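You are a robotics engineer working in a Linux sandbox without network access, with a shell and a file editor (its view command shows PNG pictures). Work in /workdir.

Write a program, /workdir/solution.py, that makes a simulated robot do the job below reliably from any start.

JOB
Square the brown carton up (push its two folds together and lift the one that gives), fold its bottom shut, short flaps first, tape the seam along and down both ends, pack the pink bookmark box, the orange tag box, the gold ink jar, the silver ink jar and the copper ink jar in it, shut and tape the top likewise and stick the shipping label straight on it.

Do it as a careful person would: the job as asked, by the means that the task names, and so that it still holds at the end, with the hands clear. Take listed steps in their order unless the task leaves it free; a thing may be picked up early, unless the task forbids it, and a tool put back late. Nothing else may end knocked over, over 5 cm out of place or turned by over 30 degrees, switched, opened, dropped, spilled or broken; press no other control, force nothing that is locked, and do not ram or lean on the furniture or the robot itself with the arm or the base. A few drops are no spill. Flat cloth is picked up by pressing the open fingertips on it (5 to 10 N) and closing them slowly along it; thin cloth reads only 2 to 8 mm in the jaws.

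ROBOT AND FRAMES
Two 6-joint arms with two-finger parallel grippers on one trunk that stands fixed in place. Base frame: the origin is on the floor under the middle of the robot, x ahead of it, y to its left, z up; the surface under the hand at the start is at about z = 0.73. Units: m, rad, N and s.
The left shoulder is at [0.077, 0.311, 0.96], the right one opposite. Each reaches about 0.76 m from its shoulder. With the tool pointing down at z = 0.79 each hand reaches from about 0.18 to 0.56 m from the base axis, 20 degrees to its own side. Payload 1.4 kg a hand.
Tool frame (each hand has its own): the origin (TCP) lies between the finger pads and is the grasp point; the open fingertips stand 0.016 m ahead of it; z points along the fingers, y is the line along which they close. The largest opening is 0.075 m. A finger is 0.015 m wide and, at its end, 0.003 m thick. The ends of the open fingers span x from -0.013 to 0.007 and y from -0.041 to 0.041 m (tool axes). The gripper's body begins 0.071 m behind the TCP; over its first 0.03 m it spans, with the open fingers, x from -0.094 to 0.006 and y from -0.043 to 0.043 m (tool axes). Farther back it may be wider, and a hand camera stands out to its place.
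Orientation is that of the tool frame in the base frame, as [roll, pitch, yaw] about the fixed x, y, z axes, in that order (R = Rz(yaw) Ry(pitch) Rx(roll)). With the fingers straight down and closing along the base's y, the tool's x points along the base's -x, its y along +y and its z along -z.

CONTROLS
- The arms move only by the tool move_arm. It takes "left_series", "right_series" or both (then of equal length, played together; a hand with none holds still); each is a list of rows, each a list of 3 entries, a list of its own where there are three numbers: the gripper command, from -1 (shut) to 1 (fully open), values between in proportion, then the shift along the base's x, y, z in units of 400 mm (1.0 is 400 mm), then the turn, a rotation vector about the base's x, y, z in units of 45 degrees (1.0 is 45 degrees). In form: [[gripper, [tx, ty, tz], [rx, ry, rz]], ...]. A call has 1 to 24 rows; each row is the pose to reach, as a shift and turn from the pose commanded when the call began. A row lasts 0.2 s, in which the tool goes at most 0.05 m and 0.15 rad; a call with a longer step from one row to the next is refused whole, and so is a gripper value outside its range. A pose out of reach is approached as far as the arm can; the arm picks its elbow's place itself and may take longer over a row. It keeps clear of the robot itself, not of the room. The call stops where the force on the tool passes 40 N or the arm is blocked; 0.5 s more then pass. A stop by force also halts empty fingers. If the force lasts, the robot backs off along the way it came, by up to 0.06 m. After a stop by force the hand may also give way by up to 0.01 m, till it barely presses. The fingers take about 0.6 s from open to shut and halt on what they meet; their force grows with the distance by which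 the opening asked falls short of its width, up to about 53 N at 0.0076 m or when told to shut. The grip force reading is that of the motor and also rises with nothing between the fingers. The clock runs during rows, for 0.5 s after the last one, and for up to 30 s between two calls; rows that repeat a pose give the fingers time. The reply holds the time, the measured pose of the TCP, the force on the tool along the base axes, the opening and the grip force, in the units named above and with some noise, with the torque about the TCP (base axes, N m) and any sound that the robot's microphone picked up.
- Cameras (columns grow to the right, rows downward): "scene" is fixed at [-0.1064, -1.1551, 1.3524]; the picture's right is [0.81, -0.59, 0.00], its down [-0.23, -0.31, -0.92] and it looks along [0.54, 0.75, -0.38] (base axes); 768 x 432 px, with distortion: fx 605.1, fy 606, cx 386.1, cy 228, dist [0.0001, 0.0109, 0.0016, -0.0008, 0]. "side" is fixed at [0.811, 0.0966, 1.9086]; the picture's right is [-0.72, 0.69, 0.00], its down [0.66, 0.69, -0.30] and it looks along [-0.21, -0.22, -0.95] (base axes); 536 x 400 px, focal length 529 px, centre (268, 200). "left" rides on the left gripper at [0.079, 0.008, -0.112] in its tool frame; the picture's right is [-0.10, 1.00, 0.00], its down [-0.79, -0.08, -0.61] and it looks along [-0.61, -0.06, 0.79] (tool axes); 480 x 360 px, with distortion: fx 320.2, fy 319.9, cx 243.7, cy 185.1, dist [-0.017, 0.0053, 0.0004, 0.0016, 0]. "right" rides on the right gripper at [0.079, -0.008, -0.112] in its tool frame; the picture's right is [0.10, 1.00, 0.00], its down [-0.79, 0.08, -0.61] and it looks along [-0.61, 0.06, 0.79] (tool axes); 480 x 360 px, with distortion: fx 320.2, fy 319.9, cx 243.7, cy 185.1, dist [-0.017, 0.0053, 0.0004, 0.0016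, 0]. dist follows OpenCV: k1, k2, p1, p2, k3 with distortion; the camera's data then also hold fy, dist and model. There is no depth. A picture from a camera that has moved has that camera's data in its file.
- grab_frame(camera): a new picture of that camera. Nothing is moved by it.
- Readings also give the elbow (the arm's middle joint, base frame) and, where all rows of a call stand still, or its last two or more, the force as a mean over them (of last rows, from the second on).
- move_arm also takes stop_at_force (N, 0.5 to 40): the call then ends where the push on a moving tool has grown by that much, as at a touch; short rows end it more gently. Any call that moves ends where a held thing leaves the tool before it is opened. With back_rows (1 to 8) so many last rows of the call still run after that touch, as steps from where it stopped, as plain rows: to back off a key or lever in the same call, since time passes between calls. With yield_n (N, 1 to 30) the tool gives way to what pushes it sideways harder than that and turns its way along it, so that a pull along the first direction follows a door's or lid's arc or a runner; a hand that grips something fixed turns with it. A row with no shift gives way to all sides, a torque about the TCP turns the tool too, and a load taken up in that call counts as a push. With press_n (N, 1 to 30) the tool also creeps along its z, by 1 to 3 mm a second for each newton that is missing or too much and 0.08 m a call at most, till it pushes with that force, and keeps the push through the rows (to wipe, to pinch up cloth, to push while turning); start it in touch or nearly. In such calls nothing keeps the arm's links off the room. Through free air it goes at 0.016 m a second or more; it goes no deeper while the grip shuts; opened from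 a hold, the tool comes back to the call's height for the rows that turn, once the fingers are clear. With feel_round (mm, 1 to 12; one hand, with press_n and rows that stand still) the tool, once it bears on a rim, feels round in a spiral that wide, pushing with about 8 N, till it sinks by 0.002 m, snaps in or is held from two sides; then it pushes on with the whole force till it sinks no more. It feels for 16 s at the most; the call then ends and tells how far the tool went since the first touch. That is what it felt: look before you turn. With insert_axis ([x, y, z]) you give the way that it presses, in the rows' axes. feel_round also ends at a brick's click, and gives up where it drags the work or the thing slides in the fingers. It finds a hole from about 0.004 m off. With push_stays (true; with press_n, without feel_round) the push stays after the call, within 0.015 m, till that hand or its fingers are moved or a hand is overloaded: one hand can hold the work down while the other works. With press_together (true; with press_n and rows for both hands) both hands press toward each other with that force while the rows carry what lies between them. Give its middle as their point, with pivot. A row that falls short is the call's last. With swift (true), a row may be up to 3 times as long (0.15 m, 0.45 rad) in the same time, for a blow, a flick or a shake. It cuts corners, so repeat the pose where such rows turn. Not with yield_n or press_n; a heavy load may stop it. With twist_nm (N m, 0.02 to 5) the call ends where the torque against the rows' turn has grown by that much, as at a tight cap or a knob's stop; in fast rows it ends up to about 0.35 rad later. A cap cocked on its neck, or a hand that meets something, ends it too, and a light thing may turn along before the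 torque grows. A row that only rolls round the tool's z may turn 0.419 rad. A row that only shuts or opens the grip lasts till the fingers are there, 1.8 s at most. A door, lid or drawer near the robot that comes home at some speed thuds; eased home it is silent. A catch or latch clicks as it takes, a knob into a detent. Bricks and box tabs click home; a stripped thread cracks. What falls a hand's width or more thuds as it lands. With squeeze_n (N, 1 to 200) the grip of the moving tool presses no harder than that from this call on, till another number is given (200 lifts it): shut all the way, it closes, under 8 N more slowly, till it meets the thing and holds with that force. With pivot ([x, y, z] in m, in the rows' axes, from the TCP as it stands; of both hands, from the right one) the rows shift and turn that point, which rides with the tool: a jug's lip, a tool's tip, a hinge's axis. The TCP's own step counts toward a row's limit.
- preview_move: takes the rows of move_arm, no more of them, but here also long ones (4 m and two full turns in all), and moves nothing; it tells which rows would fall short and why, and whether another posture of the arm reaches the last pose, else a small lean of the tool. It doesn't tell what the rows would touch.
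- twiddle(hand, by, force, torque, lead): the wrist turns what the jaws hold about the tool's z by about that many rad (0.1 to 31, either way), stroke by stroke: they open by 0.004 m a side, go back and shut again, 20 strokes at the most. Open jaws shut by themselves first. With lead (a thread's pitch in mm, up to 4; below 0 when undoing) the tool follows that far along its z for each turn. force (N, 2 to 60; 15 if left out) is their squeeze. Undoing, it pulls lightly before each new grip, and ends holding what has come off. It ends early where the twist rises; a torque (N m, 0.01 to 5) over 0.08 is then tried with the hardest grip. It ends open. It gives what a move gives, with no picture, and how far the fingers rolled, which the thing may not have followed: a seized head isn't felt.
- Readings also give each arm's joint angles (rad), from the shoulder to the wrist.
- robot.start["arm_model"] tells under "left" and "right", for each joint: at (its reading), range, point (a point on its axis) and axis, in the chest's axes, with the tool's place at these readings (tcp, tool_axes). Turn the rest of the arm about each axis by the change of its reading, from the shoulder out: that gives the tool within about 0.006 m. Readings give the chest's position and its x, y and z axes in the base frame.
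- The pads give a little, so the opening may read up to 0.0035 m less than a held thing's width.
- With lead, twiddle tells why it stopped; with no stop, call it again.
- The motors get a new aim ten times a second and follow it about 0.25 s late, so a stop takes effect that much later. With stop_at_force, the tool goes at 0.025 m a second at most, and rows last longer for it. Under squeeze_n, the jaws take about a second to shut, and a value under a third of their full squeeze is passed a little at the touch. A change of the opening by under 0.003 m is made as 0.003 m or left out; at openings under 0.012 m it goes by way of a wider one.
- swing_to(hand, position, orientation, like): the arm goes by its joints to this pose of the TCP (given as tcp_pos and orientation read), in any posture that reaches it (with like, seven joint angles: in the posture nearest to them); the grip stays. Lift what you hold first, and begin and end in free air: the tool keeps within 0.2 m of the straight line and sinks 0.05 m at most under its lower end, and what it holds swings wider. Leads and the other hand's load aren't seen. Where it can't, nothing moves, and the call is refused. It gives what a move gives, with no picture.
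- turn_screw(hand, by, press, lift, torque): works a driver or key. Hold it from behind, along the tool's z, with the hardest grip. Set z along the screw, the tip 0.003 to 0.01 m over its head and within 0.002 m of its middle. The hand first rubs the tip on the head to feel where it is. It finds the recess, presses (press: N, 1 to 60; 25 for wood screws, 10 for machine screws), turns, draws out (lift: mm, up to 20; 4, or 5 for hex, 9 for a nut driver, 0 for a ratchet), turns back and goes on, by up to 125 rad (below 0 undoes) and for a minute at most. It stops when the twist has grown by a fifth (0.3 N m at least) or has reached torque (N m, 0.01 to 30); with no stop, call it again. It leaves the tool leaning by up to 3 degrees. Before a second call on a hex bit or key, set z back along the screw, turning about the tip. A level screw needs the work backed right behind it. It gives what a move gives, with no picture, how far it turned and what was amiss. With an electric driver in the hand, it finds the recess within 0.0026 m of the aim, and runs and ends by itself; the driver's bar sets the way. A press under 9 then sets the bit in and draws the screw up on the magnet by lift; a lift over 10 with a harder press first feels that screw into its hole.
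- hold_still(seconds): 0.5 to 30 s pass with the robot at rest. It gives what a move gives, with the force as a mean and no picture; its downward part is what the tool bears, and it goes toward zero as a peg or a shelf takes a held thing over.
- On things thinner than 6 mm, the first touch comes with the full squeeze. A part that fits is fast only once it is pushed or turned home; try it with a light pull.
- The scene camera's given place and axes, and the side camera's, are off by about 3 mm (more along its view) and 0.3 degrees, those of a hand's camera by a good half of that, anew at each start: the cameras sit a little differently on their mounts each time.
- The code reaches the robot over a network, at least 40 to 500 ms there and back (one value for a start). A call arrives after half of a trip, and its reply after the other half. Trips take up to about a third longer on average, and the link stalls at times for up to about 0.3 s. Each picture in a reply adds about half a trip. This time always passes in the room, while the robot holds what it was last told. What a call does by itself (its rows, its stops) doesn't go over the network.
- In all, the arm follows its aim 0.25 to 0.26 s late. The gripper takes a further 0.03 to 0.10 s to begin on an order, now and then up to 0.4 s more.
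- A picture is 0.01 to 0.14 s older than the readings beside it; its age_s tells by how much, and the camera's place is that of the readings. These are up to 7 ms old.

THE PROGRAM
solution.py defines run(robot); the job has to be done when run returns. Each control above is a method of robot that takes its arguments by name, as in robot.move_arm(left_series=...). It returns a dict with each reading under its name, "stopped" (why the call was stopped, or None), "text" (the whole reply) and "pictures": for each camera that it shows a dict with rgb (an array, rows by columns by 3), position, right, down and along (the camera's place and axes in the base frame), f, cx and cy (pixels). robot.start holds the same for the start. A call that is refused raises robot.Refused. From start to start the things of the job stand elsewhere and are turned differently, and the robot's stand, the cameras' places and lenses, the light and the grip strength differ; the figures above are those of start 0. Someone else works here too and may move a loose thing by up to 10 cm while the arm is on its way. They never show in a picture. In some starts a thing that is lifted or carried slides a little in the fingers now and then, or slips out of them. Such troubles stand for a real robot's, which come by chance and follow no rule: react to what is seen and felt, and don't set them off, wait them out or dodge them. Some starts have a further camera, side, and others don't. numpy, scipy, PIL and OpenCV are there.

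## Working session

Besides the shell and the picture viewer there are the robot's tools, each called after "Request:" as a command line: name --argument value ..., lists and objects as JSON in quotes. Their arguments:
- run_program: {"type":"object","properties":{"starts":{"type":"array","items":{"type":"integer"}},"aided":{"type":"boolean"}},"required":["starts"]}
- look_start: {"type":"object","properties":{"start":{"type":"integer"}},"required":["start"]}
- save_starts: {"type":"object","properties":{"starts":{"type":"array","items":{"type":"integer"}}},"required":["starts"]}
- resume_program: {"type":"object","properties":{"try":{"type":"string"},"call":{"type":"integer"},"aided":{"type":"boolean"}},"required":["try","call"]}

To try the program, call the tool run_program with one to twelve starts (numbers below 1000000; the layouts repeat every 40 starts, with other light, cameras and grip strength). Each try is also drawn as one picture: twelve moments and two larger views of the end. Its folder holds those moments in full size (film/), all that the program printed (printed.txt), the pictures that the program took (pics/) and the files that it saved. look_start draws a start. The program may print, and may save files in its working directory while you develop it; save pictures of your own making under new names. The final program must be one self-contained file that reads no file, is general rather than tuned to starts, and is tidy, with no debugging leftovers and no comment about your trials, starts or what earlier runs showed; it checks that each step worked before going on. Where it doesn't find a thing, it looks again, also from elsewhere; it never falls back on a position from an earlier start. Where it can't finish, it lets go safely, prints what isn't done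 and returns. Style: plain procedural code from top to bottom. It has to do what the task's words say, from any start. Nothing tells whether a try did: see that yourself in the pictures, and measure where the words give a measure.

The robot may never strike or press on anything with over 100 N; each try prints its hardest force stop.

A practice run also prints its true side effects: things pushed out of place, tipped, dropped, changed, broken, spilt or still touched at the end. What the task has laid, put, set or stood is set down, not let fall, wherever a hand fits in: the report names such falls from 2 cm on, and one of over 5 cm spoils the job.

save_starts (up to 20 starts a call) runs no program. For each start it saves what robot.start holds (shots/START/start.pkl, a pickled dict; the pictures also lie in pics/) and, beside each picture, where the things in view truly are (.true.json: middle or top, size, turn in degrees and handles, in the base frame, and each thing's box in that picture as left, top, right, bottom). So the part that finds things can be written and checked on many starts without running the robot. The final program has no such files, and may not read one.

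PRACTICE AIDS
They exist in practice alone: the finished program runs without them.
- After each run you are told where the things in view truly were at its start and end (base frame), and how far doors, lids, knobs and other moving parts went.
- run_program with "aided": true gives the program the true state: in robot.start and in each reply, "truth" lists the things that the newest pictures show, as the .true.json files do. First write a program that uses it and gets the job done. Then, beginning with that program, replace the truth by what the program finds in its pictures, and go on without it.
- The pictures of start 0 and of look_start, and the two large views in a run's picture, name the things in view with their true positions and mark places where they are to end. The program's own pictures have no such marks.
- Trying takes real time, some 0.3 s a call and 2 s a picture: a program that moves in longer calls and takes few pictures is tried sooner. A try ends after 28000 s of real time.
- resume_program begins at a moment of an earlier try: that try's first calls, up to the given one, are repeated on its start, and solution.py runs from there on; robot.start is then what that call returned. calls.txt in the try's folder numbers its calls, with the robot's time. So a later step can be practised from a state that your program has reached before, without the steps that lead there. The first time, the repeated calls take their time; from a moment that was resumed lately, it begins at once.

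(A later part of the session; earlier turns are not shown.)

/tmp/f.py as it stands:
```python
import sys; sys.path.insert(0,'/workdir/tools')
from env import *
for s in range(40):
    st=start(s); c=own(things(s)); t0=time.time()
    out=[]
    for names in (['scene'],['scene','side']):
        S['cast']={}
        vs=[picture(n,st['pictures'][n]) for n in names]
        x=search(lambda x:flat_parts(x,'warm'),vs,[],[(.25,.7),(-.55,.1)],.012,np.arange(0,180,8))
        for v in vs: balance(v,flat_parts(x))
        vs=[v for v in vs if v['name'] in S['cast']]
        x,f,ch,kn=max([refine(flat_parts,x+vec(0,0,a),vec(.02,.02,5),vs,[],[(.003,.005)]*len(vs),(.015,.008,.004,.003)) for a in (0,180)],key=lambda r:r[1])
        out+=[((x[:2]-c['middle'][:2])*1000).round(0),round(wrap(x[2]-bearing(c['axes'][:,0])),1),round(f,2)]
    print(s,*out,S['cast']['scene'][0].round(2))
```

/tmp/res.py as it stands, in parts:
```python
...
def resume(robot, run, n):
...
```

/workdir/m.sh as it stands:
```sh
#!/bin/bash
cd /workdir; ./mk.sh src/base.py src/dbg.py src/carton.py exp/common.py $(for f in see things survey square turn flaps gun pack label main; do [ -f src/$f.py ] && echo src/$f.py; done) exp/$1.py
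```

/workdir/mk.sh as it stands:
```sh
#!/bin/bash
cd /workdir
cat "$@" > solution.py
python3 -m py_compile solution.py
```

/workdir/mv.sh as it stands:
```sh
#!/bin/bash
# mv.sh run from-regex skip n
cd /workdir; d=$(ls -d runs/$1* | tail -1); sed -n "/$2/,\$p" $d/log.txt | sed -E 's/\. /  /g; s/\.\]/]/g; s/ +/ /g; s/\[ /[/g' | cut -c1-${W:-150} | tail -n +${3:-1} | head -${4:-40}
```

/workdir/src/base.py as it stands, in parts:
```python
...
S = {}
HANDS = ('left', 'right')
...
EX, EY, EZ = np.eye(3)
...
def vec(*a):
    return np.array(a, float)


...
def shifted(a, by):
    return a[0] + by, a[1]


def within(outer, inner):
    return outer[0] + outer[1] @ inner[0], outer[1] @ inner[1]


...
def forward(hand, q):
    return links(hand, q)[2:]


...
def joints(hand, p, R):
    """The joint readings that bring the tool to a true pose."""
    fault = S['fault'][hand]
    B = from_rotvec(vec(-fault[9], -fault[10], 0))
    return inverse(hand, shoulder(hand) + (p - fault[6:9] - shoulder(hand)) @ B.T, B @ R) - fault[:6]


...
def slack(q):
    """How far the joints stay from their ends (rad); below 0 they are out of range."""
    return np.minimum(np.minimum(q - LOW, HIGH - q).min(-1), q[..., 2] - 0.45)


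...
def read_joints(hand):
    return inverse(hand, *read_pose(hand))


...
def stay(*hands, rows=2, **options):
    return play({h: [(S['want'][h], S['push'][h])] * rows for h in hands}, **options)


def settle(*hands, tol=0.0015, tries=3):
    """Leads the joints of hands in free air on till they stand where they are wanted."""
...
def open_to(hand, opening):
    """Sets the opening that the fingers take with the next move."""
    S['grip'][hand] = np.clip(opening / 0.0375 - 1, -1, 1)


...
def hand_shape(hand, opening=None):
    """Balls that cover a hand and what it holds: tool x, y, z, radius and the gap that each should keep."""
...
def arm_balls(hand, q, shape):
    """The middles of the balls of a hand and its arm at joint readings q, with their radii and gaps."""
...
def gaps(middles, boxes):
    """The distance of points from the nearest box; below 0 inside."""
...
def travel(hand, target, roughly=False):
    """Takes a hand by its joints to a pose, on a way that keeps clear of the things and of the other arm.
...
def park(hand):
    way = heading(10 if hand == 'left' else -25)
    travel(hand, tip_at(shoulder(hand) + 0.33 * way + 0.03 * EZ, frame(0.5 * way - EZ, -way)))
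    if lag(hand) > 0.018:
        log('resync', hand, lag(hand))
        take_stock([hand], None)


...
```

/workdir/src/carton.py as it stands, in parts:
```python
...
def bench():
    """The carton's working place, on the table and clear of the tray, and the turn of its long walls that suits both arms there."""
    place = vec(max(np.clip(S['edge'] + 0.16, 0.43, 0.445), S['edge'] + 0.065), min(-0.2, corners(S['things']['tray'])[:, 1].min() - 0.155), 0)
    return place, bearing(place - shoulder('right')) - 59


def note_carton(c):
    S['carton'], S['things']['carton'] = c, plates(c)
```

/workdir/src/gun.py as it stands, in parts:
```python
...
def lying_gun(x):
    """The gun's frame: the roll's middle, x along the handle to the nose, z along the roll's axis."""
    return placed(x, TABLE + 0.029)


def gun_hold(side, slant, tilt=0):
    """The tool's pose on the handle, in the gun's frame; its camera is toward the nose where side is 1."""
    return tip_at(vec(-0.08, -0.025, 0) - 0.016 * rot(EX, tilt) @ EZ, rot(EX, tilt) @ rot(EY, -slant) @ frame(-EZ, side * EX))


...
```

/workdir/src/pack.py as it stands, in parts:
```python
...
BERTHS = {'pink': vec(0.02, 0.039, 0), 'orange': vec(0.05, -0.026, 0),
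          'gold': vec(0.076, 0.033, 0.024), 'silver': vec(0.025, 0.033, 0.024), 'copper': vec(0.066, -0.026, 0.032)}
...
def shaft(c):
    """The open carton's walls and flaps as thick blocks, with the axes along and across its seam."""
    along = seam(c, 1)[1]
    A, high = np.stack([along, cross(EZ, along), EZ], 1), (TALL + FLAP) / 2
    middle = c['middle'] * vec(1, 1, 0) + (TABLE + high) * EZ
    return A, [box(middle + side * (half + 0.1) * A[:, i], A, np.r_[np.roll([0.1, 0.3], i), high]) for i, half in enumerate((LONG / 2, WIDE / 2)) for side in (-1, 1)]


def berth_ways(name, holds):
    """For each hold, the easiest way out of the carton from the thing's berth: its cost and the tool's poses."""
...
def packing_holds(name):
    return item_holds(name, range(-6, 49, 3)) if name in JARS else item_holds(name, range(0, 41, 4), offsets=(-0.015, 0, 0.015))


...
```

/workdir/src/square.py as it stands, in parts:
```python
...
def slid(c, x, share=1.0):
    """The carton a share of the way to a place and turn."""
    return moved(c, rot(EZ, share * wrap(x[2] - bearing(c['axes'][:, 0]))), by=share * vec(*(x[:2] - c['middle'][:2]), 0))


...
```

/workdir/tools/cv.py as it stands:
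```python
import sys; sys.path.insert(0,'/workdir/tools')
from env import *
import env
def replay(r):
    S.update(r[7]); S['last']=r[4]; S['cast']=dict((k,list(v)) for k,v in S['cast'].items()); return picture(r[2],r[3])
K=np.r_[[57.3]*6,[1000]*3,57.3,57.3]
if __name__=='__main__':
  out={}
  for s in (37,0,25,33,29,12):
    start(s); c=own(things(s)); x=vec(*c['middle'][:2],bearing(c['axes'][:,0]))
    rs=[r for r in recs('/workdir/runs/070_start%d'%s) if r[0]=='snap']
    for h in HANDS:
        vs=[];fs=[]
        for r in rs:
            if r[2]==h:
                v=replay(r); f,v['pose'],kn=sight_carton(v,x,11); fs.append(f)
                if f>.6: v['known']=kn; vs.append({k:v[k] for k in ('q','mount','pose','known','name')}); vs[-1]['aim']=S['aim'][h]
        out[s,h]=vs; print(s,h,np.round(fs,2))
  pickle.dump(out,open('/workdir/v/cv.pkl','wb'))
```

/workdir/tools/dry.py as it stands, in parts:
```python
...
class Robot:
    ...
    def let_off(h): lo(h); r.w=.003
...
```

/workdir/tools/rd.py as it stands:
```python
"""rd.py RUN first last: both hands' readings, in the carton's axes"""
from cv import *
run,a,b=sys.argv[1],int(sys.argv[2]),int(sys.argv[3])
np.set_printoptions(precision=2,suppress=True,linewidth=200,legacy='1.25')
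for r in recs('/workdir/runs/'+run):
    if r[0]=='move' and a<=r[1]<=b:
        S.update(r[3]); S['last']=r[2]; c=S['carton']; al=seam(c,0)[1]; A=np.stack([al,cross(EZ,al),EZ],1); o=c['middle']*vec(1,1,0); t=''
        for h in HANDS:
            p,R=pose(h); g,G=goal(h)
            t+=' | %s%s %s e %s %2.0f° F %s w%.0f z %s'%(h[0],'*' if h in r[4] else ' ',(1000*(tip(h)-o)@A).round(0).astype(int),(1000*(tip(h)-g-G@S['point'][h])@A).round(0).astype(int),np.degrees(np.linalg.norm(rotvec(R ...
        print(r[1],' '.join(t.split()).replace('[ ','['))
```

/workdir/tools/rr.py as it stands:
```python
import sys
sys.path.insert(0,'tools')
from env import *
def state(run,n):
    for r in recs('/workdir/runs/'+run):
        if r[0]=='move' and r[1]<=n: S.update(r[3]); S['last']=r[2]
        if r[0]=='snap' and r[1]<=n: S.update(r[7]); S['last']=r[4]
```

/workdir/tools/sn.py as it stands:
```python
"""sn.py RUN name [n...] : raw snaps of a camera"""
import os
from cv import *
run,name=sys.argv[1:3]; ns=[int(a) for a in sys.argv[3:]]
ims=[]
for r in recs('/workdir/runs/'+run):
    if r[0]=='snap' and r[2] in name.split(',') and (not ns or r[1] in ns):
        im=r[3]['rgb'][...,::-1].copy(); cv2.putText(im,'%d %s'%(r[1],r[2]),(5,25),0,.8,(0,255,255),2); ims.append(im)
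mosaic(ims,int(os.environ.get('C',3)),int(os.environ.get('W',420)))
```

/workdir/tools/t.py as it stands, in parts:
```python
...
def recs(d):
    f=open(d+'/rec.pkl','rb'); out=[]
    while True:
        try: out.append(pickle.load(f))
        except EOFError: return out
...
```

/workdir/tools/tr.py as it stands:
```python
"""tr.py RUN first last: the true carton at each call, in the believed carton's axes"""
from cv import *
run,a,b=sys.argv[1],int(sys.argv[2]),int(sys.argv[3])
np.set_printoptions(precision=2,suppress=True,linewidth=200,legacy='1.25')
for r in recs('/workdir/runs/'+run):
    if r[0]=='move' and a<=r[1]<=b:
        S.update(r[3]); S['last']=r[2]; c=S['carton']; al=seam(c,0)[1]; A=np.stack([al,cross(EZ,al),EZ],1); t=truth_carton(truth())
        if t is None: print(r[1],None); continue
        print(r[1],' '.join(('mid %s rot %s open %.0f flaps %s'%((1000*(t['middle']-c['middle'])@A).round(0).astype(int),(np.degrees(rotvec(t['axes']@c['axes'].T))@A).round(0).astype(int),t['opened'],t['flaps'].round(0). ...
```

```bash
cd /workdir && for r in 113_start324 113_start325 110_start309; do n=$(grep "MARK packing the orange" runs/$r/log.txt | awk '{print $NF}'); echo $r $n; python3 tools/tr.py $r $((n-13)) $n | cut -c1-72 > /tmp/t1;  python3 tools/rd.py $r $((n-13)) $n | sed 's/.*| r/r/' > /tmp/t2; paste /tmp/t1 /tmp/t2 | sed 's/open [0-9]* flaps \[90 90 90 90/[/'; done
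```

```text
113_start324 701
688 mid [-1 3 0] rot [0 0 1] open 89 flaps [90 90 90 94 0 0 1 0]  rx [-0	r* [-215 162 800] e [2 -2 -7] 1° F [0 0 -3] w54 z [0.2 0.4 -0.9]
689 mid [-1 3 0] rot [0 0 0] open 89 flaps [90 90 90 94 0 0 1 0]  rx [-0	r* [64 -25 939] e [-1 -1 -1] 1° F [0 1 0] w54 z [0.5 -0.2 -0.9]
691 mid [-2 4 0] rot [0 0 0] open 89 flaps [90 90 90 94 0 0 1 0]  rx [-0	r* [65 -23 938] e [1 0 -2] 0° F [0 4 1] w54 z [0.5 -0.2 -0.9]
692 mid [-2 4 0] rot [0 0 0] open 89 flaps [90 90 90 94 0 0 1 0]  rx [-0	r* [64 -23 936] e [0 0 -4] 0° F [1 4 0] w54 z [0.5 -0.2 -0.9]
693 mid [-2 4 0] rot [0 0 0] open 89 flaps [90 90 90 94 0 0 1 0]  rx [-0	r* [65 -23 908] e [1 0 1] 1° F [0 1 2] w54 z [0.5 -0.1 -0.9]
694 mid [-2 4 0] rot [0 0 0] open 89 flaps [90 90 90 94 0 0 1 0]  rx [-0	r* [64 -23 859] e [0 0 4] 1° F [1 0 1] w54 z [0.5 -0.1 -0.9]
695 mid [-2 4 0] rot [0 0 0] open 89 flaps [90 90 90 94 0 0 1 0]  rx [-0	r* [61 -23 853] e [-2 0 -2] 1° F [-1 -3 -2] w54 z [0.5 -0.2 -0.9]
696 mid [-1 4 0] rot [0 0 0] open 89 flaps [90 90 90 94 0 0 1 -3]  rx [-	r* [66 -20 812] e [3 3 7] 1° F [-2 0 3] w54 z [0.5 -0.2 -0.9]
697 mid [12 -2 0] rot [0 0 4] open 89 flaps [90 90 90 94 0 0 1 -1]  rx [	r* [66 -24 772] e [2 -1 1] 2° F [0 0 0] w54 z [0.5 -0.2 -0.9]
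698 mid [12 -2 0] rot [0 0 4] open 89 flaps [90 90 90 94 0 0 1 -1]  rx [	r* [65 -26 759] e [1 -3 6] 2° F [-1 -2 4] w54 z [0.5 -0.2 -0.9]
699 mid [12 3 0] rot [0 0 5] open 89 flaps [90 90 90 94 0 0 1 -1]  rx [-	r* [66 -25 757] e [2 -2 5] 2° F [-1 -2 3] w64 z [0.5 -0.2 -0.9]
700 mid [12 3 -1] rot [0 0 5] open 89 flaps [90 90 90 94 0 0 0 -1]  rx [	r* [66 -26 938] e [2 -3 -2] 2° F [1 -1 -2] w64 z [0.5 -0.2 -0.9]
701 mid [12 3 -1] rot [0 0 5] open 89 flaps [90 90 90 94 0 0 0 -1]  rx [	r [65 -26 938] e [2 -3 -2] 2° F [0 0 -2] w64 z [0.5 -0.2 -0.9]
113_start325 516
503 mid [0 0 0] rot [0 0 0] [ 1 0 0 0]  rx [-0.	r* [-40 183 744] e [0 0 1] 0° F [0 0 2] w75 z [0.4 0.2 -0.9]
504 mid [0 0 0] rot [0 0 0] [ 1 0 0 0]  rx [-0.	r* [-41 182 741] e [-1 -2 -2] 0° F [0 0 4] w54 z [0.4 0.2 -0.9]
505 mid [0 0 0] rot [0 0 0] [ 1 0 0 0]  rx [-0.	r* [-41 179 792] e [-1 -4 -11] 1° F [1 0 -3] w54 z [0.4 0.2 -0.9]
506 mid [0 0 0] rot [0 0 0] [ 1 0 0 0]  rx [-0.	r* [67 -24 941] e [2 -1 1] 0° F [-2 -3 -1] w54 z [0.5 -0.2 -0.9]
508 mid [-2 4 0] rot [0 0 0] [ 1 0 0 0]  rx [-0	r* [62 -21 940] e [0 0 0] 0° F [1 0 1] w54 z [0.5 -0.2 -0.9]
509 mid [-2 4 0] rot [0 0 0] [ 1 0 0 0]  rx [-0	r* [61 -21 905] e [-1 0 -1] 0° F [1 0 1] w54 z [0.5 -0.2 -0.9]
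510 mid [-2 4 0] rot [0 0 0] [ 1 0 0 0]  rx [-0	r* [61 -21 855] e [-1 0 0] 0° F [1 1 1] w54 z [0.5 -0.2 -0.9]
511 mid [-2 4 0] rot [0 0 0] [ 1 0 0 -2]  rx [-	r* [64 -17 810] e [1 4 5] 1° F [1 -1 3] w54 z [0.5 -0.1 -0.9]
512 mid [10 -5 0] rot [0 0 5] [ 1 0 0 -2]  rx [	r* [60 -21 775] e [-3 -1 4] 1° F [0 -1 6] w54 z [0.5 -0.2 -0.9]
513 mid [10 -5 0] rot [0 0 5] [ 1 0 0 -2]  rx [	r* [60 -26 756] e [-3 -5 4] 1° F [-1 -3 7] w54 z [0.5 -0.2 -0.9]
514 mid [11 -1 0] rot [0 0 6] [ 1 0 -1 -2]  rx 	r* [60 -25 755] e [-2 -4 3] 1° F [0 -2 5] w64 z [0.5 -0.2 -0.9]
515 mid [11 -1 -1] rot [0 0 6] [ 1 0 -1 -2]  rx	r* [62 -21 935] e [-1 0 -5] 1° F [-1 -1 -3] w64 z [0.5 -0.2 -0.9]
516 mid [11 -1 -1] rot [0 0 6] [ 1 0 -1 -2]  rx	r [61 -21 935] e [-1 0 -4] 1° F [0 0 -2] w64 z [0.5 -0.2 -0.9]
110_start309 461
448 mid [-2 7 0] rot [0 0 0] [ 1 0 -1 0]  rx [-	r* [-248 97 802] e [-1 -4 -5] 1° F [0 0 -2] w54 z [0.1 0.3 -0.9]
449 mid [-2 7 0] rot [0 0 0] [ 1 0 -1 0]  rx [-	r* [50 -23 938] e [-1 0 -2] 0° F [0 0 0] w54 z [0.5 -0. -0.9]
451 mid [-3 9 0] rot [0 0 0] [ 1 0 -1 0]  rx [-	r* [50 -21 938] e [0 0 -2] 0° F [1 3 0] w54 z [0.5 -0. -0.9]
452 mid [-3 9 0] rot [0 0 0] [ 1 0 -1 0]  rx [-	r* [50 -21 939] e [0 0 -1] 0° F [1 4 0] w54 z [0.5 -0. -0.9]
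453 mid [-3 9 0] rot [0 0 0] [ 1 0 -1 0]  rx [-	r* [49 -21 906] e [-1 0 0] 0° F [0 0 1] w54 z [0.4 -0. -0.9]
454 mid [-3 9 0] rot [0 0 0] [ 1 0 -1 0]  rx [-	r* [49 -21 858] e [0 0 2] 1° F [-1 -2 -1] w54 z [0.4 -0.1 -0.9]
455 mid [-3 9 0] rot [0 0 0] [ 1 0 -1 0]  rx [-	r* [49 -24 856] e [0 -2 0] 1° F [-2 -4 -1] w54 z [0.4 -0.1 -0.9]
456 mid [1 5 0] rot [0 0 2] [ 1 0 -1 -3]  rx [-	r* [57 -17 817] e [8 5 11] 3° F [-1 -1 6] w54 z [0.4 -0.1 -0.9]
457 mid [15 -3 0] rot [0 0 7] [ 1 0 -1 -1]  rx 	r* [50 -27 775] e [1 -6 4] 1° F [0 0 6] w54 z [0.3 -0.2 -0.9]
458 mid [15 -3 0] rot [0 0 7] [ 1 0 -1 -1]  rx 	r* [51 -26 773] e [2 -5 21] 1° F [0 -2 13] w54 z [0.3 -0.2 -0.9]
459 mid [15 -3 0] rot [0 0 7] [ 1 0 -1 -1]  rx 	r* [52 -25 767] e [3 -3 15] 1° F [-1 -1 10] w64 z [0.4 -0.2 -0.9]
460 mid [15 -3 -1] rot [0 0 7] [ 1 0 -1 -1]  rx	r* [49 -23 936] e [-1 -2 -4] 1° F [0 -1 -2] w64 z [0.5 -0. -0.9]
461 mid [15 -3 -1] rot [0 0 7] [ 1 0 -1 -1]  rx	r [49 -23 936] e [-1 -2 -4] 1° F [1 -1 -2] w64 z [0.5 -0. -0.9]
```

```bash
cd /workdir && cat > /tmp/a.py <<'E'
exec(open('tools/rr.py').read())
def log(*a): pass
for run,n in (('113_start324',686),('113_start325',503),('110_start309',447),('113_start320',0),('110_start316',0)):
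    if not n:
        n=int([l for l in open('runs/%s/log.txt'%run) if 'MARK packing the pink' in l][0].split()[-1])
    state(run,n); c0=S['carton']; place,yaw=bench(); print(run,np.degrees(S['fault']['right'][:6]).round(0),place,yaw)
    let_off('right')
    for bx in (0.05,0.042):
        BERTHS['orange'][0]=bx; out=[]
        for dyaw in (-8,-4,0):
            c=slid(c0,vec(place[0],place[1],yaw+dyaw+180)); note_carton(c); S['things'].pop('pink',None)
            holds=packing_holds('orange'); w=berth_ways('orange',holds); i=np.argmin([x[0] for x in w]); way=w[i][1]
            A,walls=shaft(c); q=np.array([joints('right',*p) for p in way]); shape=hand_shape('right',.059)[16:]
            m,r,_=arm_balls('right',q,shape)
            g=[(gaps(m,[b])-r) for b in walls]
            k=int(np.argmin([x.min() for x in g])); s_,b_=np.unravel_index(g[k].argmin(),g[k].shape)
            out.append('%.0f (lean %d off %d; gaps %s ball %s sl %.2f)'%(w[i][0],4*(i//3),i%3-1,[int(1000*x.min()) for x in g],(1000*shape[b_,:3]).astype(int) if b_<len(shape) else b_-len(shape),slack(q).min()))
        print(' ',bx,*out,sep='\n     ')
E
python3 /tmp/a.py
```

```text
113_start324 [-0.  0.  0.  0.  1.  5.] [ 0.43 -0.2   0.  ] -43.87599269168943
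 
     0.05
     17 (lean 16 off -1; gaps [13, 9, 0, 1] ball [  7 -57 -71] sl 0.26)
     17 (lean 12 off -1; gaps [21, 0, 0, 1] ball [  7 -57 -71] sl 0.23)
     12 (lean 28 off 1; gaps [24, 5, 7, 2] ball 1 sl 0.36)
 
     0.042
     17 (lean 16 off -1; gaps [5, 17, 0, 0] ball [  7 -57 -71] sl 0.26)
     17 (lean 12 off -1; gaps [13, 8, 0, 0] ball [  7 -57 -71] sl 0.24)
     13 (lean 24 off 1; gaps [22, 4, 7, 1] ball 1 sl 0.29)
113_start325 [-0.  0.  1. -2.  1. -3.] [ 0.445 -0.2    0.   ] -44.43972438064313
 
     0.05
     17 (lean 16 off -1; gaps [13, 9, 0, 0] ball [  7 -57 -71] sl 0.20)
     17 (lean 12 off -1; gaps [21, 0, 0, 1] ball [  7 -57 -71] sl 0.16)
     14 (lean 28 off 1; gaps [24, 5, 7, 1] ball 1 sl 0.30)
 
     0.042
     17 (lean 16 off -1; gaps [5, 17, 0, 0] ball [  7 -57 -71] sl 0.20)
     17 (lean 12 off -1; gaps [13, 8, 0, 0] ball [  7 -57 -71] sl 0.17)
     15 (lean 28 off 1; gaps [16, 13, 7, 0] ball 1 sl 0.30)
110_start309 [-1. -1.  1. -4.  2.  1.] [ 0.43  -0.279  0.   ] -55.69252018063906
 
     0.05
     17 (lean 12 off -1; gaps [21, 0, 0, 2] ball [  7 -57 -71] sl 0.44)
     14 (lean 20 off 0; gaps [21, 2, 8, 1] ball 0 sl 0.43)
     12 (lean 20 off 0; gaps [21, 2, 8, 2] ball 0 sl 0.46)
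 
     0.042
     17 (lean 12 off -1; gaps [13, 8, 0, 2] ball [  7 -57 -71] sl 0.44)
     14 (lean 24 off 1; gaps [22, 4, 7, 1] ball 0 sl 0.17)
     11 (lean 24 off 1; gaps [22, 4, 7, 2] ball 0 sl 0.21)
113_start320 [ 1.  1.  0. -3. -2. -4.] [ 0.445 -0.2    0.   ] -44.43972438064313
 
     0.05
     17 (lean 20 off 0; gaps [21, 2, 0, 0] ball [  7 -57 -71] sl 0.23)
     17 (lean 16 off -1; gaps [13, 9, 0, 0] ball [  7 -57 -71] sl 0.21)
     17 (lean 28 off 1; gaps [24, 5, 7, 0] ball 0 sl 0.29)
 
     0.042
     18 (lean 20 off 0; gaps [13, 10, 0, 0] ball 1 sl 0.23)
     17 (lean 16 off 0; gaps [20, 2, 0, 0] ball [  7 -57 -71] sl 0.20)
     17 (lean 16 off 0; gaps [20, 2, 0, 2] ball [  7 -57 -71] sl 0.22)
110_start316 [ 1.  0.  0. -2. -0. -2.] [ 0.445 -0.2    0.   ] -44.43972438064313
 
     0.05
     17 (lean 20 off 0; gaps [21, 2, 0, 0] ball [  7 -57 -71] sl 0.22)
     17 (lean 16 off -1; gaps [13, 9, 0, 0] ball [  7 -57 -71] sl 0.19)
     17 (lean 16 off -1; gaps [13, 9, 0, 2] ball [  7 -57 -71] sl 0.21)
 
     0.042
     17 (lean 20 off 0; gaps [13, 10, 0, 0] ball [  7 -57 -71] sl 0.22)
     17 (lean 16 off -1; gaps [5, 17, 0, 0] ball [  7 -57 -71] sl 0.19)
     17 (lean 16 off 0; gaps [20, 2, 0, 2] ball [  7 -57 -71] sl 0.20)
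```

```bash
cd /workdir && W=170 ./mv.sh 113_start332 'STEP shutting and taping the top 635' 1 500 | grep  "see #\|^tuck\|TROUB\|^slide\|MARK\|STEP\|!\|stopped\|^bear\|fit gun\|shift" | sed 's/90 90 90 90/../g' | cut -c1-160 | head -75
```

```text
STEP shutting and taping the top 635 1319.7
 see #638 0 ['sc', 'le'] found 0.88 [454 -207 783] yaw 141 open 89 [.. 1 1 -1 -2] ERR [0 8 0] rot [0 0 0] open 0 flaps [.. 1 -0 -0 -1]
tuck 5 cost 29.0 [0 0 0 0 1 4 29 28 28 28 28 27 25 0]
 see #657 0 ['sc'] found 0.85 [460 -214 783] yaw 144 open 90 [.. 3 62 5 -1] ERR [-0 5 1] rot [-0 -0 1] open 1 flaps [.. 1 66 9 -1]
 see #671 0 ['sc', 'le'] found 0.87 [465 -212 783] yaw 142 open 89 [.. 2 88 8 -1] ERR [1 8 0] rot [0 -0 0] open 1 flaps [.. 1 92 9 -1]
slide cost 7.1 [0.4647 -0.2116 0.7828] 142 -> [0.445 -0.2 0.7828] 136 [0.445 -0.2 135.5603] [0.1135 0 0 ] 0
 ! right hand out of reach, approached as far as the arm can: row 1 (row 1: the arm would meet the other arm; short by 0.018 m and 0.087 rad)
 see #677 0 ['sc', 'le'] found 0.84 [463 -216 783] yaw 142 open 89 [.. 4 88 9 -2] ERR [-0 4 1] rot [-0 -0 1] open 1 flaps [.. 1 92 9 -1]
 see #691 0 ['sc', 'le'] found 0.81 [444 -201 783] yaw 137 open 89 [.. 1 88 10 -1] ERR [1 8 0] rot [0 -0 0] open 1 flaps [.. 1 92 9 -1]
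MARK creased 693
tuck 7 cost 9.8 [2 0 0 0 0 0 1 2 2 1 2 2 2 10]
 see #710 0 ['sc'] found 0.42 [382 -147 783] yaw 136 open 90 [.. 0 88 9 98] ERR [0 4 0] rot [-0 -0 0] open 1 flaps [.. 1 92 9 -8]
 see #711 1 ['sc', 'si'] found 0.52 [385 -144 783] yaw 135 open 90 [.. 7 88 8 98] ERR [3 7 0] rot [-0 -0 0] open 1 flaps [.. 1 92 9 -8]
TROUBLE 711 the carton is not as it should be
STEP shutting and taping the top 718 1477.5
 see #721 0 ['sc', 'le'] found 0.67 [384 -146 783] yaw 135 open 90 [.. -1 92 9 120] ERR [2 5 1] rot [-0 -0 -0] open 1 flaps [.. 1 92 9 -1]
 see #725 0 ['sc', 'le'] found 0.64 [383 -146 783] yaw 135 open 90 [.. -0 92 10 120] ERR [2 5 1] rot [-0 -0 -0] open 1 flaps [.. 1 92 9 -1]
slide cost 9.1 [0.3834 -0.1462 0.7828] 135 -> [0.445 -0.2 0.7828] 136 [0.445 -0.2 135.5603] [-0 -0.0785 -0 ] 0
 see #730 0 ['sc', 'ri'] found 0.72 [382 -146 783] yaw 136 open 90 [.. 0 92 10 120] ERR [0 6 0] rot [-0 -0 0] open 1 flaps [.. 1 92 9 -1]
 see #745 0 ['sc', 'le'] found 0.76 [448 -192 783] yaw 136 open 90 [.. 1 92 11 120] ERR [2 9 0] rot [0 -0 -0] open 1 flaps [.. 1 92 9 -1]
MARK creased 747
bear right cost 0.1
 see #753 0 ['sc'] found 0.69 [446 -196 783] yaw 137 open 90 [.. 0 92 10 120] ERR [0 5 0] rot [0 -0 0] open 1 flaps [.. 1 92 9 -1]
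tuck 4 cost 0.9 [0 0 0 0 0 0 0 1 1 1 1 0 0]
 see #775 0 ['sc'] found 0.77 [445 -209 783] yaw 139 open 90 [.. 86 90 9 90] ERR [1 5 0] rot [-0 -0 0] open 1 flaps [.. 75 92 9 -1]
bear right cost 0.1
 see #782 0 ['sc'] found 0.75 [445 -209 783] yaw 139 open 90 [.. 90 90 9 90] ERR [0 5 1] rot [0 0 0] open 1 flaps [.. 80 92 9 -15]
MARK first 783
tuck 6 cost 0.0 [0 0 0 0 0 0 0 0 0 0 0 0 0]
 see #805 0 ['sc'] found 0.81 [447 -207 783] yaw 138 open 90 [.. 90 90 44 90] ERR [0 5 0] rot [0 -0 0] open 1 flaps [.. 87 92 43 -19]
 see #817 0 ['sc', 'ri'] found 0.80 [447 -205 783] yaw 138 open 90 [.. 88 90 88 90] ERR [0 6 0] rot [-0 0 1] open 1 flaps [.. 90 92 88 -9]
MARK shut 818
 fit gun [0.451 -0.5693 43.8289] found 0.89 doubt 1.8 [('right', 972)] ERR 3 3 -0
TROUBLE 825 the fingers missed the tape gun
STEP shutting and taping the top 832 1682.3
 see #835 0 ['sc', 'le'] found 0.83 [450 -206 783] yaw 135 open 89 [.. 54 116 54 92] ERR [1 8 1] rot [-0 0 -0] open 1 flaps [.. 53 92 52 -10]
 see #839 0 ['sc', 'le'] found 0.82 [450 -206 783] yaw 135 open 89 [.. 54 116 54 92] ERR [1 8 1] rot [-0 0 -0] open 0 flaps [.. 53 92 52 -10]
 see #850 0 ['sc'] found 0.76 [449 -208 783] yaw 136 open 89 [.. 84 90 120 90] ERR [-0 5 0] rot [0 0 0] open 0 flaps [.. 87 92 89 -10]
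MARK shut 851
 fit gun [0.4564 -0.5782 48.2868] found 0.19 doubt 2.6 [('right', 1199)] ERR 0 5 -2
 fit gun [0.4571 -0.5821 50.4741] found 0.76 doubt 1.7 [('right', 1203)] ERR 1 1 0
 fit gun [0.4448 -0.5818 265.623 ] found 0.82 doubt 9.5 [('right', 296)] ERR -11 1 -144
 fit gun [0.4468 -0.5751 199.4206] found 0.82 doubt 9.2 [('right', 228)] ERR -9 8 149
TROUBLE 855 a pose is out of the right arm's reach
STEP shutting and taping the top 862 1748.7
 see #865 0 ['sc', 'le'] found 0.84 [450 -206 783] yaw 135 open 89 [.. 54 116 54 92] ERR [1 7 1] rot [-0 0 -0] open 0 flaps [.. 53 92 53 -10]
shift gun cost 1.6 ((-1, 0, 0), 0)
 fit gun [0.4573 -0.5776 49.9198] found 0.82 doubt 1.9 [('right', 751)] ERR 1 5 -0
 #875 r [423 -635 791] e [12 -1 8] F [-2 1 -0] w0.0/40 stopped in row 6 (right hand): the held thing left the tool; the comma
TROUBLE 875 the right arm was stopped on its way
STEP shutting and taping the top 881 1788.9
 see #884 0 ['sc', 'le'] found 0.83 [449 -206 783] yaw 135 open 89 [.. 54 104 54 92] ERR [0 7 1] rot [-0 0 -0] open 0 flaps [.. 53 92 53 -10]
 fit gun [0.5375 -0.5576 72.0049] found 0.04 doubt 31.4 [('side', 0), ('scene', 0)] ERR 82 13 25
 fit gun [0.3273 -0.7076 0 ] found 0.00 doubt 31.4 [('side', 0), ('scene', 0)] ERR -129 -137 -47
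 fit gun [0.3273 -0.6676 0 ] found 0.00 doubt 31.4 [('side', 0), ('scene', 0)] ERR -129 -97 -47
 fit gun [0.458 -0.568 46.6536] found 0.87 doubt 2.2 [('right', 793)] ERR 2 3 -0
 fit gun [0.4462 -0.5686 276.0224] found 0.75 doubt 10.8 [('right', 469)] ERR -10 3 -131
 fit gun [0.4523 -0.5722 342.2014] found 0.53 doubt 11.2 [('right', 833)] ERR -4 -1 -65
 see #892 0 ['sc', 'le'] found 0.84 [450 -206 783] yaw 135 open 89 [.. 54 104 54 92] ERR [0 7 1] rot [-0 0 -0] open 0 flaps [.. 53 92 53 -10]
 see #903 0 ['sc'] found 0.84 [449 -209 783] yaw 136 open 89 [.. 108 90 120 90] ERR [-0 4 0] rot [0 0 0] open 0 flaps [.. 88 92 90 -10]
MARK shut 904
 fit gun [0.4586 -0.5671 46.7677] found 0.89 doubt 1.8 [('right', 1157)] ERR 3 4 -0
 ! heard: rip
 ! heard: snap, rip
 ! heard: rip
 ! heard: rip
TROUBLE 933 the tape gun has left the carton
 ! heard: snap
STEP shutting and taping the top 944 1915.5
 see #947 0 ['sc', 'le'] found 0.85 [431 -192 783] yaw 134 open 89 [.. 54 120 54 -8] ERR [1 7 1] rot [-0 0 -0] open 0 flaps [.. 53 92 53 -7]
 see #951 0 ['sc', 'le'] found 0.84 [431 -192 783] yaw 134 open 89 [.. 54 120 54 -8] ERR [1 7 1] rot [-0 0 -0] open -0 flaps [.. 53 92 53 -7]
 see #962 0 ['sc'] found 0.72 [431 -192 783] yaw 134 open 89 [.. 96 90 92 90] ERR [0 6 0] rot [0 0 -0] open -0 flaps [.. 89 92 90 -7]
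MARK shut 963
 fit gun [0.4685 -0.5754 45.6158] found 0.86 doubt 1.7 [('right', 1246)] ERR 3 4 -0
TROUBLE 970 a pose is out of the right arm's reach
```

```bash
cd /workdir && W=170 ./mv.sh 113_start332 'MARK shut 818' 1 12;  W=170 ./mv.sh 113_start332 'MARK shut 963' 1 24; cat runs/113_start332/printed.txt | tail -8; python3 tools/sn.py 113_start332 right 822
```

```text
MARK shut 818
travel right 0.002 [0.023 0.016]
 #819 r [404 -643 812] e [-7 -8 14] F [-0 0 0] w50.2/0 
 #820 r [426 -639 809] e [15 -5 11] F [2 -4 -0] w50.2/0 
 fit gun [0.451 -0.5693 43.8289] found 0.89 doubt 1.8 [('right', 972)] ERR 3 3 -0
 #822 r [427 -652 782] e [16 -9 24] F [-2 5 3] w50.2/1 
 #823 r [427 -651 781] e [17 -8 38] F [-2 2 7] w50.2/0 
 #824 r [426 -652 779] e [15 -9 36] F [-1 -0 13] w50.2/0 
 #825 r [426 -648 778] e [15 -5 35] F [-2 -1 14] w0.0/43 
TROUBLE 825 the fingers missed the tape gun
 #826 r [426 -648 778] e [15 -5 35] F [-2 -1 13] w0.0/42 
 #827 r [421 -653 780] e [10 -10 7] F [-1 2 0] w0.0/42 
MARK shut 963
travel right 0.003 [0.068 0.016]
 #964 r [421 -645 799] e [-1 -3 1] F [-1 2 0] w49.9/0 
 #965 r [421 -638 790] e [-1 4 -8] F [3 -5 -0] w49.9/0 
 fit gun [0.4685 -0.5754 45.6158] found 0.86 doubt 1.7 [('right', 1246)] ERR 3 4 -0
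 #967 r [432 -650 760] e [1 -0 2] F [-2 5 2] w49.9/0 
 #968 r [430 -647 741] e [-0 3 -2] F [0 -1 0] w49.9/0 
 #969 r [431 -654 744] e [1 -4 1] F [1 -1 -0] w49.9/0 
 #970 r [430 -652 744] e [-0 -2 1] F [-2 5 0] w21.7/57 
TROUBLE 970 a pose is out of the right arm's reach
 #971 r [431 -651 766] e [1 -1 -7] F [4 -5 -6] w21.7/57 
travel right 0.003 [0.004 0.013]
 #972 r [430 -649 797] e [-0 1 -6] F [0 -0 -6] w21.7/57 
travel right 0.003 [0.03 0.013]
 #973 r [429 -650 826] e [-1 -0 -7] F [0 -0 -7] w21.7/57 
travel right 0.003 [0.041 0.013]
While shutting and taping the top: a pose is out of the right arm's reach.
While shutting and taping the top: the right arm was stopped on its way.
While shutting and taping the top: the tape gun has left the carton.
While shutting and taping the top: a pose is out of the right arm's reach.
While letting go: a pose is out of the right arm's reach.
While letting go: a pose is out of the right arm's reach.
While letting go: a pose is out of the right arm's reach.
Not done: shutting and taping the top; taking the label; laying the label on; pressing the label on; putting the tape gun back.Traceback (most recent call last):
  File "/workdir/tools/sn.py", line 9, in <module>
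    mosaic(ims,int(os.environ.get('C',3)),int(os.environ.get('W',420)))
    ~~~~~~^^^^^^^^^^^^^^^^^^^^^^^^^^^^^^^^^^^^^^^^^^^^^^^^^^^^^^^^^^^^^
  File "/workdir/tools/env.py", line 33, in mosaic
    ims=[cv2.resize(i,(w,int(i.shape[0]*w/i.shape[1])),interpolation=cv2.INTER_AREA) for i in ims]; h=max(i.shape[0] for i in ims)
                                                                                                      ~~~^^^^^^^^^^^^^^^^^^^^^^^^^
ValueError: max() iterable argument is empty
```

```bash
cd /workdir && cat > /tmp/a.py <<'E'
exec(open('tools/rr.py').read())
np.set_printoptions(precision=1,suppress=True,linewidth=200)
import sys
for r in recs('/workdir/runs/'+sys.argv[1]):
    if r[0]=='move' and int(sys.argv[2])<=r[1]<=int(sys.argv[3]):
        S.update(r[3]); S['last']=r[2]; h=sys.argv[4]
        print(r[1],r[4],'%.1f'%r[2]['t'],'want',np.degrees(S['want'][h]),'aim-want',np.degrees(S['aim'][h]-S['want'][h]),'read-aim',np.degrees(read_joints(h)-S['aim'][h]),[l[:150] for l in r[2]['text'].split('\n') if 'reach' in l or 'near' in l or 'limit' in l])
E
cp /tmp/a.py tools/jt.py; python3 tools/jt.py 113_start332 812 827 right
```

```text
812 ['left'] 1647.7 want [ 1.5 42.6 75.2 52.2  0.6 65.2] aim-want [-1.   3.9  5.6 -2.  -0.   0.4] read-aim [ 1.1 -3.7 -5.5  2.3 -0.2 -0.3] []
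813 ['left'] 1649.0 want [ 1.5 42.6 75.2 52.2  0.6 65.2] aim-want [-1.   3.9  5.6 -2.  -0.   0.4] read-aim [ 1.1 -3.6 -5.3  1.7 -0.6 -0.2] []
814 ['left'] 1650.2 want [ 1.5 42.6 75.2 52.2  0.6 65.2] aim-want [-1.   3.9  5.6 -2.  -0.   0.4] read-aim [ 1.1 -3.5 -5.4  1.6 -1.  -0.3] []
815 ['right'] 1652.1 want [ 1.5 41.1 70.8 58.1  0.6 65.2] aim-want [-0.9 -1.2  1.2 -1.1  2.2  0.8] read-aim [ 1.1  3.2 -3.9  3.8 -2.5 -0.5] []
818 [] 1655.2 want [ 1.5 41.1 70.8 58.1  0.6 65.2] aim-want [-0.9 -1.2  1.2 -1.1  2.2  0.8] read-aim [ 1.1  3.1 -3.9  3.8 -2.5 -0.6] []
819 ['right'] 1658.8 want [-57.4  64.5  50.2  69.9  22.2  80.5] aim-want [-0.5  1.   0.3  0.6  1.3  0.9] read-aim [-0.3  0.2 -6.1  4.6 -2.5 -2.3] []
820 ['right'] 1659.9 want [-57.4  64.5  50.2  69.9  22.2  80.5] aim-want [ 0.9 -1.7  1.3 -5.3  2.2  2. ] read-aim [ 0.4  2.6 -6.   6.4 -2.5 -2. ] []
822 ['right'] 1661.8 want [-58.   69.5  49.7  65.2  22.2  81. ] aim-want [ 0.1  0.2 -0.4 -5.   2.1  1.9] read-aim [ 0.8 -1.1 -3.3  5.9 -1.5 -1.8] []
823 ['right'] 1663.3 want [-58.   71.   50.   63.3  22.2  81. ] aim-want [ 0.1  0.2  0.8 -4.7  2.   1.8] read-aim [ 0.6 -2.6 -4.5  7.3 -0.3 -1.6] []
824 ['right'] 1664.5 want [-58.   71.   50.   63.3  22.2  81. ] aim-want [-0.4  2.1  2.3 -6.8 -1.2  0.2] read-aim [ 0.7 -4.3 -5.6  8.9  3.3 -0.2] []
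825 ['right'] 1666.6 want [-58.   71.   50.   63.3  22.2  81. ] aim-want [-0.4  2.1  2.3 -6.8 -1.2  0.2] read-aim [ 0.6 -4.  -5.4  9.2  4.4 -0.7] []
826 ['right'] 1667.9 want [-58.   71.   50.   63.3  22.2  81. ] aim-want [-0.4  2.1  2.3 -6.8 -1.2  0.2] read-aim [ 0.6 -3.9 -5.5  9.3  4.5 -0.7] []
827 ['right'] 1669.3 want [-58.   68.1  49.   67.3  22.2  81. ] aim-want [-0.4 -0.   0.1 -4.1 -1.1  0.2] read-aim [ 0.7  1.1 -4.   4.3  1.7 -0.7] []
```

```bash
cd /workdir && python3 tools/jt.py 113_start332 660 816 right | grep "right'" | sed 's/want.*read-aim//' | cut -c1-200 | awk 'NR<22 || (NR>38 && NR<48) || NR>62'
```

```text
660 ['right'] 1368.9  [ 0.2 -1.4 -1.3  1.6 -1.   0.7] []
661 ['right'] 1370.9  [-0.7  1.  -0.5 -0.3 -1.  -1.1] []
662 ['right'] 1372.5  [-0.7  1.2 -0.7 -0.1 -0.8 -1. ] []
663 ['right'] 1373.8  [-0.5  1.3 -0.8  0.1 -0.7 -0.9] []
664 ['right'] 1374.9  [-0.2  0.7 -0.1 -0.3 -1.2 -0.3] []
665 ['right'] 1376.3  [ 0.3 -1.3  0.7 -1.  -1.5  0.6] []
666 ['right'] 1377.6  [ 0.5 -0.9  0.4 -0.4 -1.3  0.7] []
667 ['right'] 1380.7  [-0.5  1.7  0.9 -0.7 -0.1 -0.9] []
668 ['right'] 1382.0  [-0.6  1.   1.2 -1.2 -0.1 -0.8] []
674 ['right'] 1401.4  [ 37.9 -55.7  65.9 -10.1 -36.9 -39.3] ['right hand out of reach, approached as far as the arm can: row 1 (row 1: the arm would meet the other arm; short by 0.018 m and 0.087 rad)
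675 ['right'] 1406.8  [ 0.3 -2.9  2.4 -1.5 -3.2 -0.6] []
678 ['left', 'right'] 1409.1  [ 0.1  0.4  0.3  0.7 -2.7 -0.6] []
679 ['left', 'right'] 1410.2  [ 0.9 -1.6  2.6 -1.2 -3.2  1. ] []
680 ['left', 'right'] 1411.7  [ 0.8 -2.3  0.8  0.1 -3.   0.7] []
681 ['left', 'right'] 1412.9  [ 0.8 -2.7  1.8 -1.3 -3.3  0.7] []
682 ['left', 'right'] 1414.8  [-0.4  0.1  0.4 -1.3 -2.  -0.8] []
683 ['left', 'right'] 1416.3  [-1.7 -0.9 -0.  -8.5 -4.7 -1. ] []
684 ['left', 'right'] 1417.3  [-1.5 -0.6 -0.8 -9.3 -5.1 -0.5] []
685 ['left', 'right'] 1418.4  [-1.2 -0.9 -0.5 -9.4 -5.5  0.2] []
686 ['left', 'right'] 1420.0  [-1.  -0.9 -0.4 -9.1 -5.7  0.5] []
687 ['left', 'right'] 1421.5  [ 1.1 -4.2  3.4 -1.9 -2.6  1.5] []
712 ['right'] 1467.2  [ 0.6 -2.8 -0.4 -0.7 -1.2 -1.1] []
713 ['right'] 1468.8  [ 0.5 -1.3  2.5 -1.9 -0.2 -1.3] []
714 ['right'] 1470.1  [ 0.5 -0.4  1.  -1.5 -0.2 -1.2] []
718 ['right'] 1477.5  [ 1.3  0.5 -2.  -0.3 -1.3 -0.9] []
728 ['right'] 1510.9  [ 1.1 -3.1 -2.8  6.7 -3.  -1.8] []
731 ['left', 'right'] 1513.0  [ 0.6 -3.1 -2.2  5.9 -2.1 -1.8] []
732 ['left', 'right'] 1514.2  [ 1.5 -3.3 -2.4  6.5 -2.6 -1.9] []
733 ['left', 'right'] 1515.7  [ 1.  -3.1 -2.   5.7 -2.3 -1.7] []
735 ['left', 'right'] 1518.8  [ 0.  -2.9 -0.9  8.1 -0.9 -3. ] []
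778 ['right'] 1596.2  [ 1.2 -1.7 -3.7  4.3 -2.1 -0.8] []
779 ['right'] 1598.1  [ 1.2 -4.4 -6.   3.1 -0.1 -0.4] []
815 ['right'] 1652.1  [ 1.1  3.2 -3.9  3.8 -2.5 -0.5] []
```

```bash
cd /workdir && cat > exp/x1.py <<'E'


TRIES = 1


def show(tag):
    log(tag, {h: np.degrees(read_joints(h) - S['aim'][h]).round(1) for h in HANDS}, S['last']['left_wrist_force'], S['last']['t'])


def run(robot):
    resume(robot, '113_start332', 815)
    show('before')
    for k in range(2):
        p, R = forward('right', S['aim']['right'])
        try:
            S['last'] = robot.swing_to(hand='right', position=p.tolist(), orientation=Rotation.from_matrix(R).as_euler('xyz').tolist())
            log(S['last']['text'])
        except robot.Refused as e:
            log('refused', e)
        show('swung')
    stay('right')
    show('stay')
    open_to('right', 0.05)
    travel('right', shifted(within(lying_gun(S['at']['gun']), gun_hold(1, 22, 0)), 0.055 * EZ))
    show('there')
    settle('right', tries=1)
    show('settled')
    park('right')
    show('parked')
E
./m.sh x1
```

```text
(no output)
```

Request:
resume_program --try "113_start332" --call 815 --aided true

```text
start 332: the program ran to its end; ended at 1665 s after 6 calls; force stops 0; side effects: carton back top is still touched; carton front top is still touched; picture: runs/114_start332/film.png
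truly, at the start (base frame, m): brown carton middle [0.498, -0.062, 0.732], turned -77.0 degrees; pink bookmark box middle [0.433, 0.177, 0.746], turned -86.0 degrees; brown carton inside top [0.454, -0.072, 0.808], turned -77.0 degrees; orange tag box middle [0.518, 0.182, 0.75], turned -86.0 degrees; gold ink jar middle [0.592, 0.251, 0.754], turned -86.0 degrees; silver ink jar middle [0.596, 0.188, 0.754], turned -86.0 degrees; copper ink jar middle [0.6, 0.124, 0.754], turned -86.0 degrees; shipping label middle [0.707, 0.145, 0.805], turned -105.0 degrees; brown carton left bottom flap middle [0.407, -0.047, 0.738], turned to 0.0 degrees (shut 90.0, open 0.0); brown carton front bottom flap middle [0.411, -0.082, 0.732], turned to 0.0 degrees (shut 90.0, open 0.0); brown carton back bottom flap middle [0.445, -0.228, 0.741], turned to 0.0 degrees (shut 90.0, open 0.0); brown carton left wall middle [0.49, -0.028, 0.738], turned to 2.0 degrees (shut 90.0, open 0.0); brown carton right bottom flap middle [0.457, -0.262, 0.734], turned to -0.0 degrees (shut 90.0, open 0.0); brown carton back wall middle [0.532, -0.208, 0.741], turned to 178.0 degrees (shut 90.0, open 0.0); brown carton right wall middle [0.54, -0.243, 0.734], turned to 2.0 degrees (shut 90.0, open 0.0); brown carton left top flap middle [0.573, -0.009, 0.738], turned to 0.0 degrees (shut 90.0, open 0.0)
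truly, at the end (base frame, m): pink bookmark box middle [0.488, -0.207, 0.749], turned -48.0 degrees; brown carton inside top [0.449, -0.219, 0.738], turned -47.0 degrees; orange tag box middle [0.453, -0.263, 0.753], turned -53.0 degrees; gold ink jar middle [0.52, -0.245, 0.781], turned 150.0 degrees; silver ink jar middle [0.484, -0.211, 0.781], turned 124.0 degrees; copper ink jar middle [0.474, -0.281, 0.789], turned 130.0 degrees; shipping label middle [0.707, 0.145, 0.805], turned -105.0 degrees; brown carton left top flap middle [0.4, -0.166, 0.828], turned to 92.1 degrees (shut 90.0, open 0.0); brown carton left wall middle [0.374, -0.138, 0.782], turned to 88.8 degrees (shut 90.0, open 0.0); brown carton front top flap middle [0.477, -0.193, 0.833], turned to 90.0 degrees (shut 90.0, open 0.0); brown carton back top flap middle [0.423, -0.247, 0.834], turned to 88.2 degrees (shut 90.0, open 0.0); brown carton left bottom flap middle [0.4, -0.166, 0.735], turned to 89.7 degrees (shut 90.0, open 0.0); brown carton back wall middle [0.395, -0.273, 0.782], turned to 91.2 degrees (shut 90.0, open 0.0); brown carton front bottom flap middle [0.477, -0.193, 0.732], turned to 90.0 degrees (shut 90.0, open 0.0); brown carton back bottom flap middle [0.423, -0.247, 0.732], turned to 90.0 degrees (shut 90.0, open 0.0); brown carton right top flap middle [0.532, -0.308, 0.866], turned to -12.4 degrees (shut 90.0, open 0.0)
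truly, parts that move: brown carton left bottom flap turns from 90 (shut) to 0 (open) degrees: 0 at the start, -1.3 to 94.1 on the way, 89.7 at the end; brown carton front bottom flap turns from 90 (shut) to 0 (open) degrees: 0 at the start, 0 to 90.3 on the way, 90 at the end; brown carton back bottom flap turns from 90 (shut) to 0 (open) degrees: 0 at the start, -2.5 to 90.2 on the way, 90 at the end; brown carton left wall turns from 90 (shut) to 0 (open) degrees: 2 at the start, 2 to 135 on the way, 88.8 at the end; brown carton right bottom flap turns from 90 (shut) to 0 (open) degrees: -0 at the start, -3.3 to 172 on the way, 89.7 at the end; brown carton back wall turns from 90 (shut) to 0 (open) degrees: 178 at the start, 45 to 178 on the way, 91.2 at the end; brown carton right wall turns from 90 (shut) to 0 (open) degrees: 2 at the start, 2 to 135 on the way, 88.8 at the end; brown carton left top flap turns from 90 (shut) to 0 (open) degrees: 0 at the start, -1.7 to 172 on the way, 92.1 at the end
```

```bash
cd /workdir && cat runs/114_start332/log.txt | cut -c1-220 | grep -v "^left_\|^right_\|^chest"
```

```text
resumed 113_start332 815 1652.1
before {'left': array([-1. , -4.2, -2.7, -5.1, -1. , -1.8]), 'right': array([ 1.1,  3.1, -3.9,  3.8, -2.5, -0.5])} [-4.9, 2.7, 11.0] 1652.1
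t: 1653.3
swung {'left': array([-1. , -4.2, -2.7, -5.1, -1. , -1.8]), 'right': array([ 0.5,  2.1, -1.1,  1.7, -1.2, -0.6])} [-4.3, 2.8, 11.5] 1653.3
t: 1654.3
swung {'left': array([-1. , -4.2, -2.7, -5.1, -1. , -1.8]), 'right': array([ 0.5,  2.1, -1. ,  1.1, -1. , -0.5])} [-4.9, 3.0, 11.9] 1654.3
  #816 r [ 524. -238.  860.] e [-2. -0. -7.] F [5. 0. 0.] w0.0/28 
stay {'left': array([-1. , -4.2, -2.7, -5.1, -1. , -1.8]), 'right': array([ 0.5,  2. , -0.9,  1. , -1. , -0.5])} [-4.8, 2.4, 11.7] 1655.4
travel right 0.002 [0.023 0.016]
  #817 r [ 406. -639.  799.] e [-5. -5.  1.] F [-2.  2.  0.] w50.2/0 
there {'left': array([-0.9, -3.8, -2.6, -7.1, -0.7, -0.9]), 'right': array([-0.3, -1.4,  0.1, -0.9, -1.2, -1. ])} [-2.7, 0.4, 9.2] 1659.0
  #818 r [ 415. -628.  799.] e [4. 6. 1.] F [-4.  6.  1.] w50.2/0 
settled {'left': array([-0.9, -3.8, -2.6, -7.1, -0.7, -0.9]), 'right': array([-0.1, -1.8,  1.3, -1. ,  0.7, -0.7])} [-3.1, 0.2, 9.3] 1660.1
travel right 0.008 [0.016 0.068]
  #819 r [ 358. -439.  990.] e [-2.  0.  0.] F [ 1. -1.  2.] w50.2/0 
parked {'left': array([-0.8, -3.8, -2.8, -6.9, -0.7, -0.9]), 'right': array([-0.5,  0.6, -0.7,  1. ,  0.9,  1.3])} [-2.2, 1.3, 8.5] 1665.0
```

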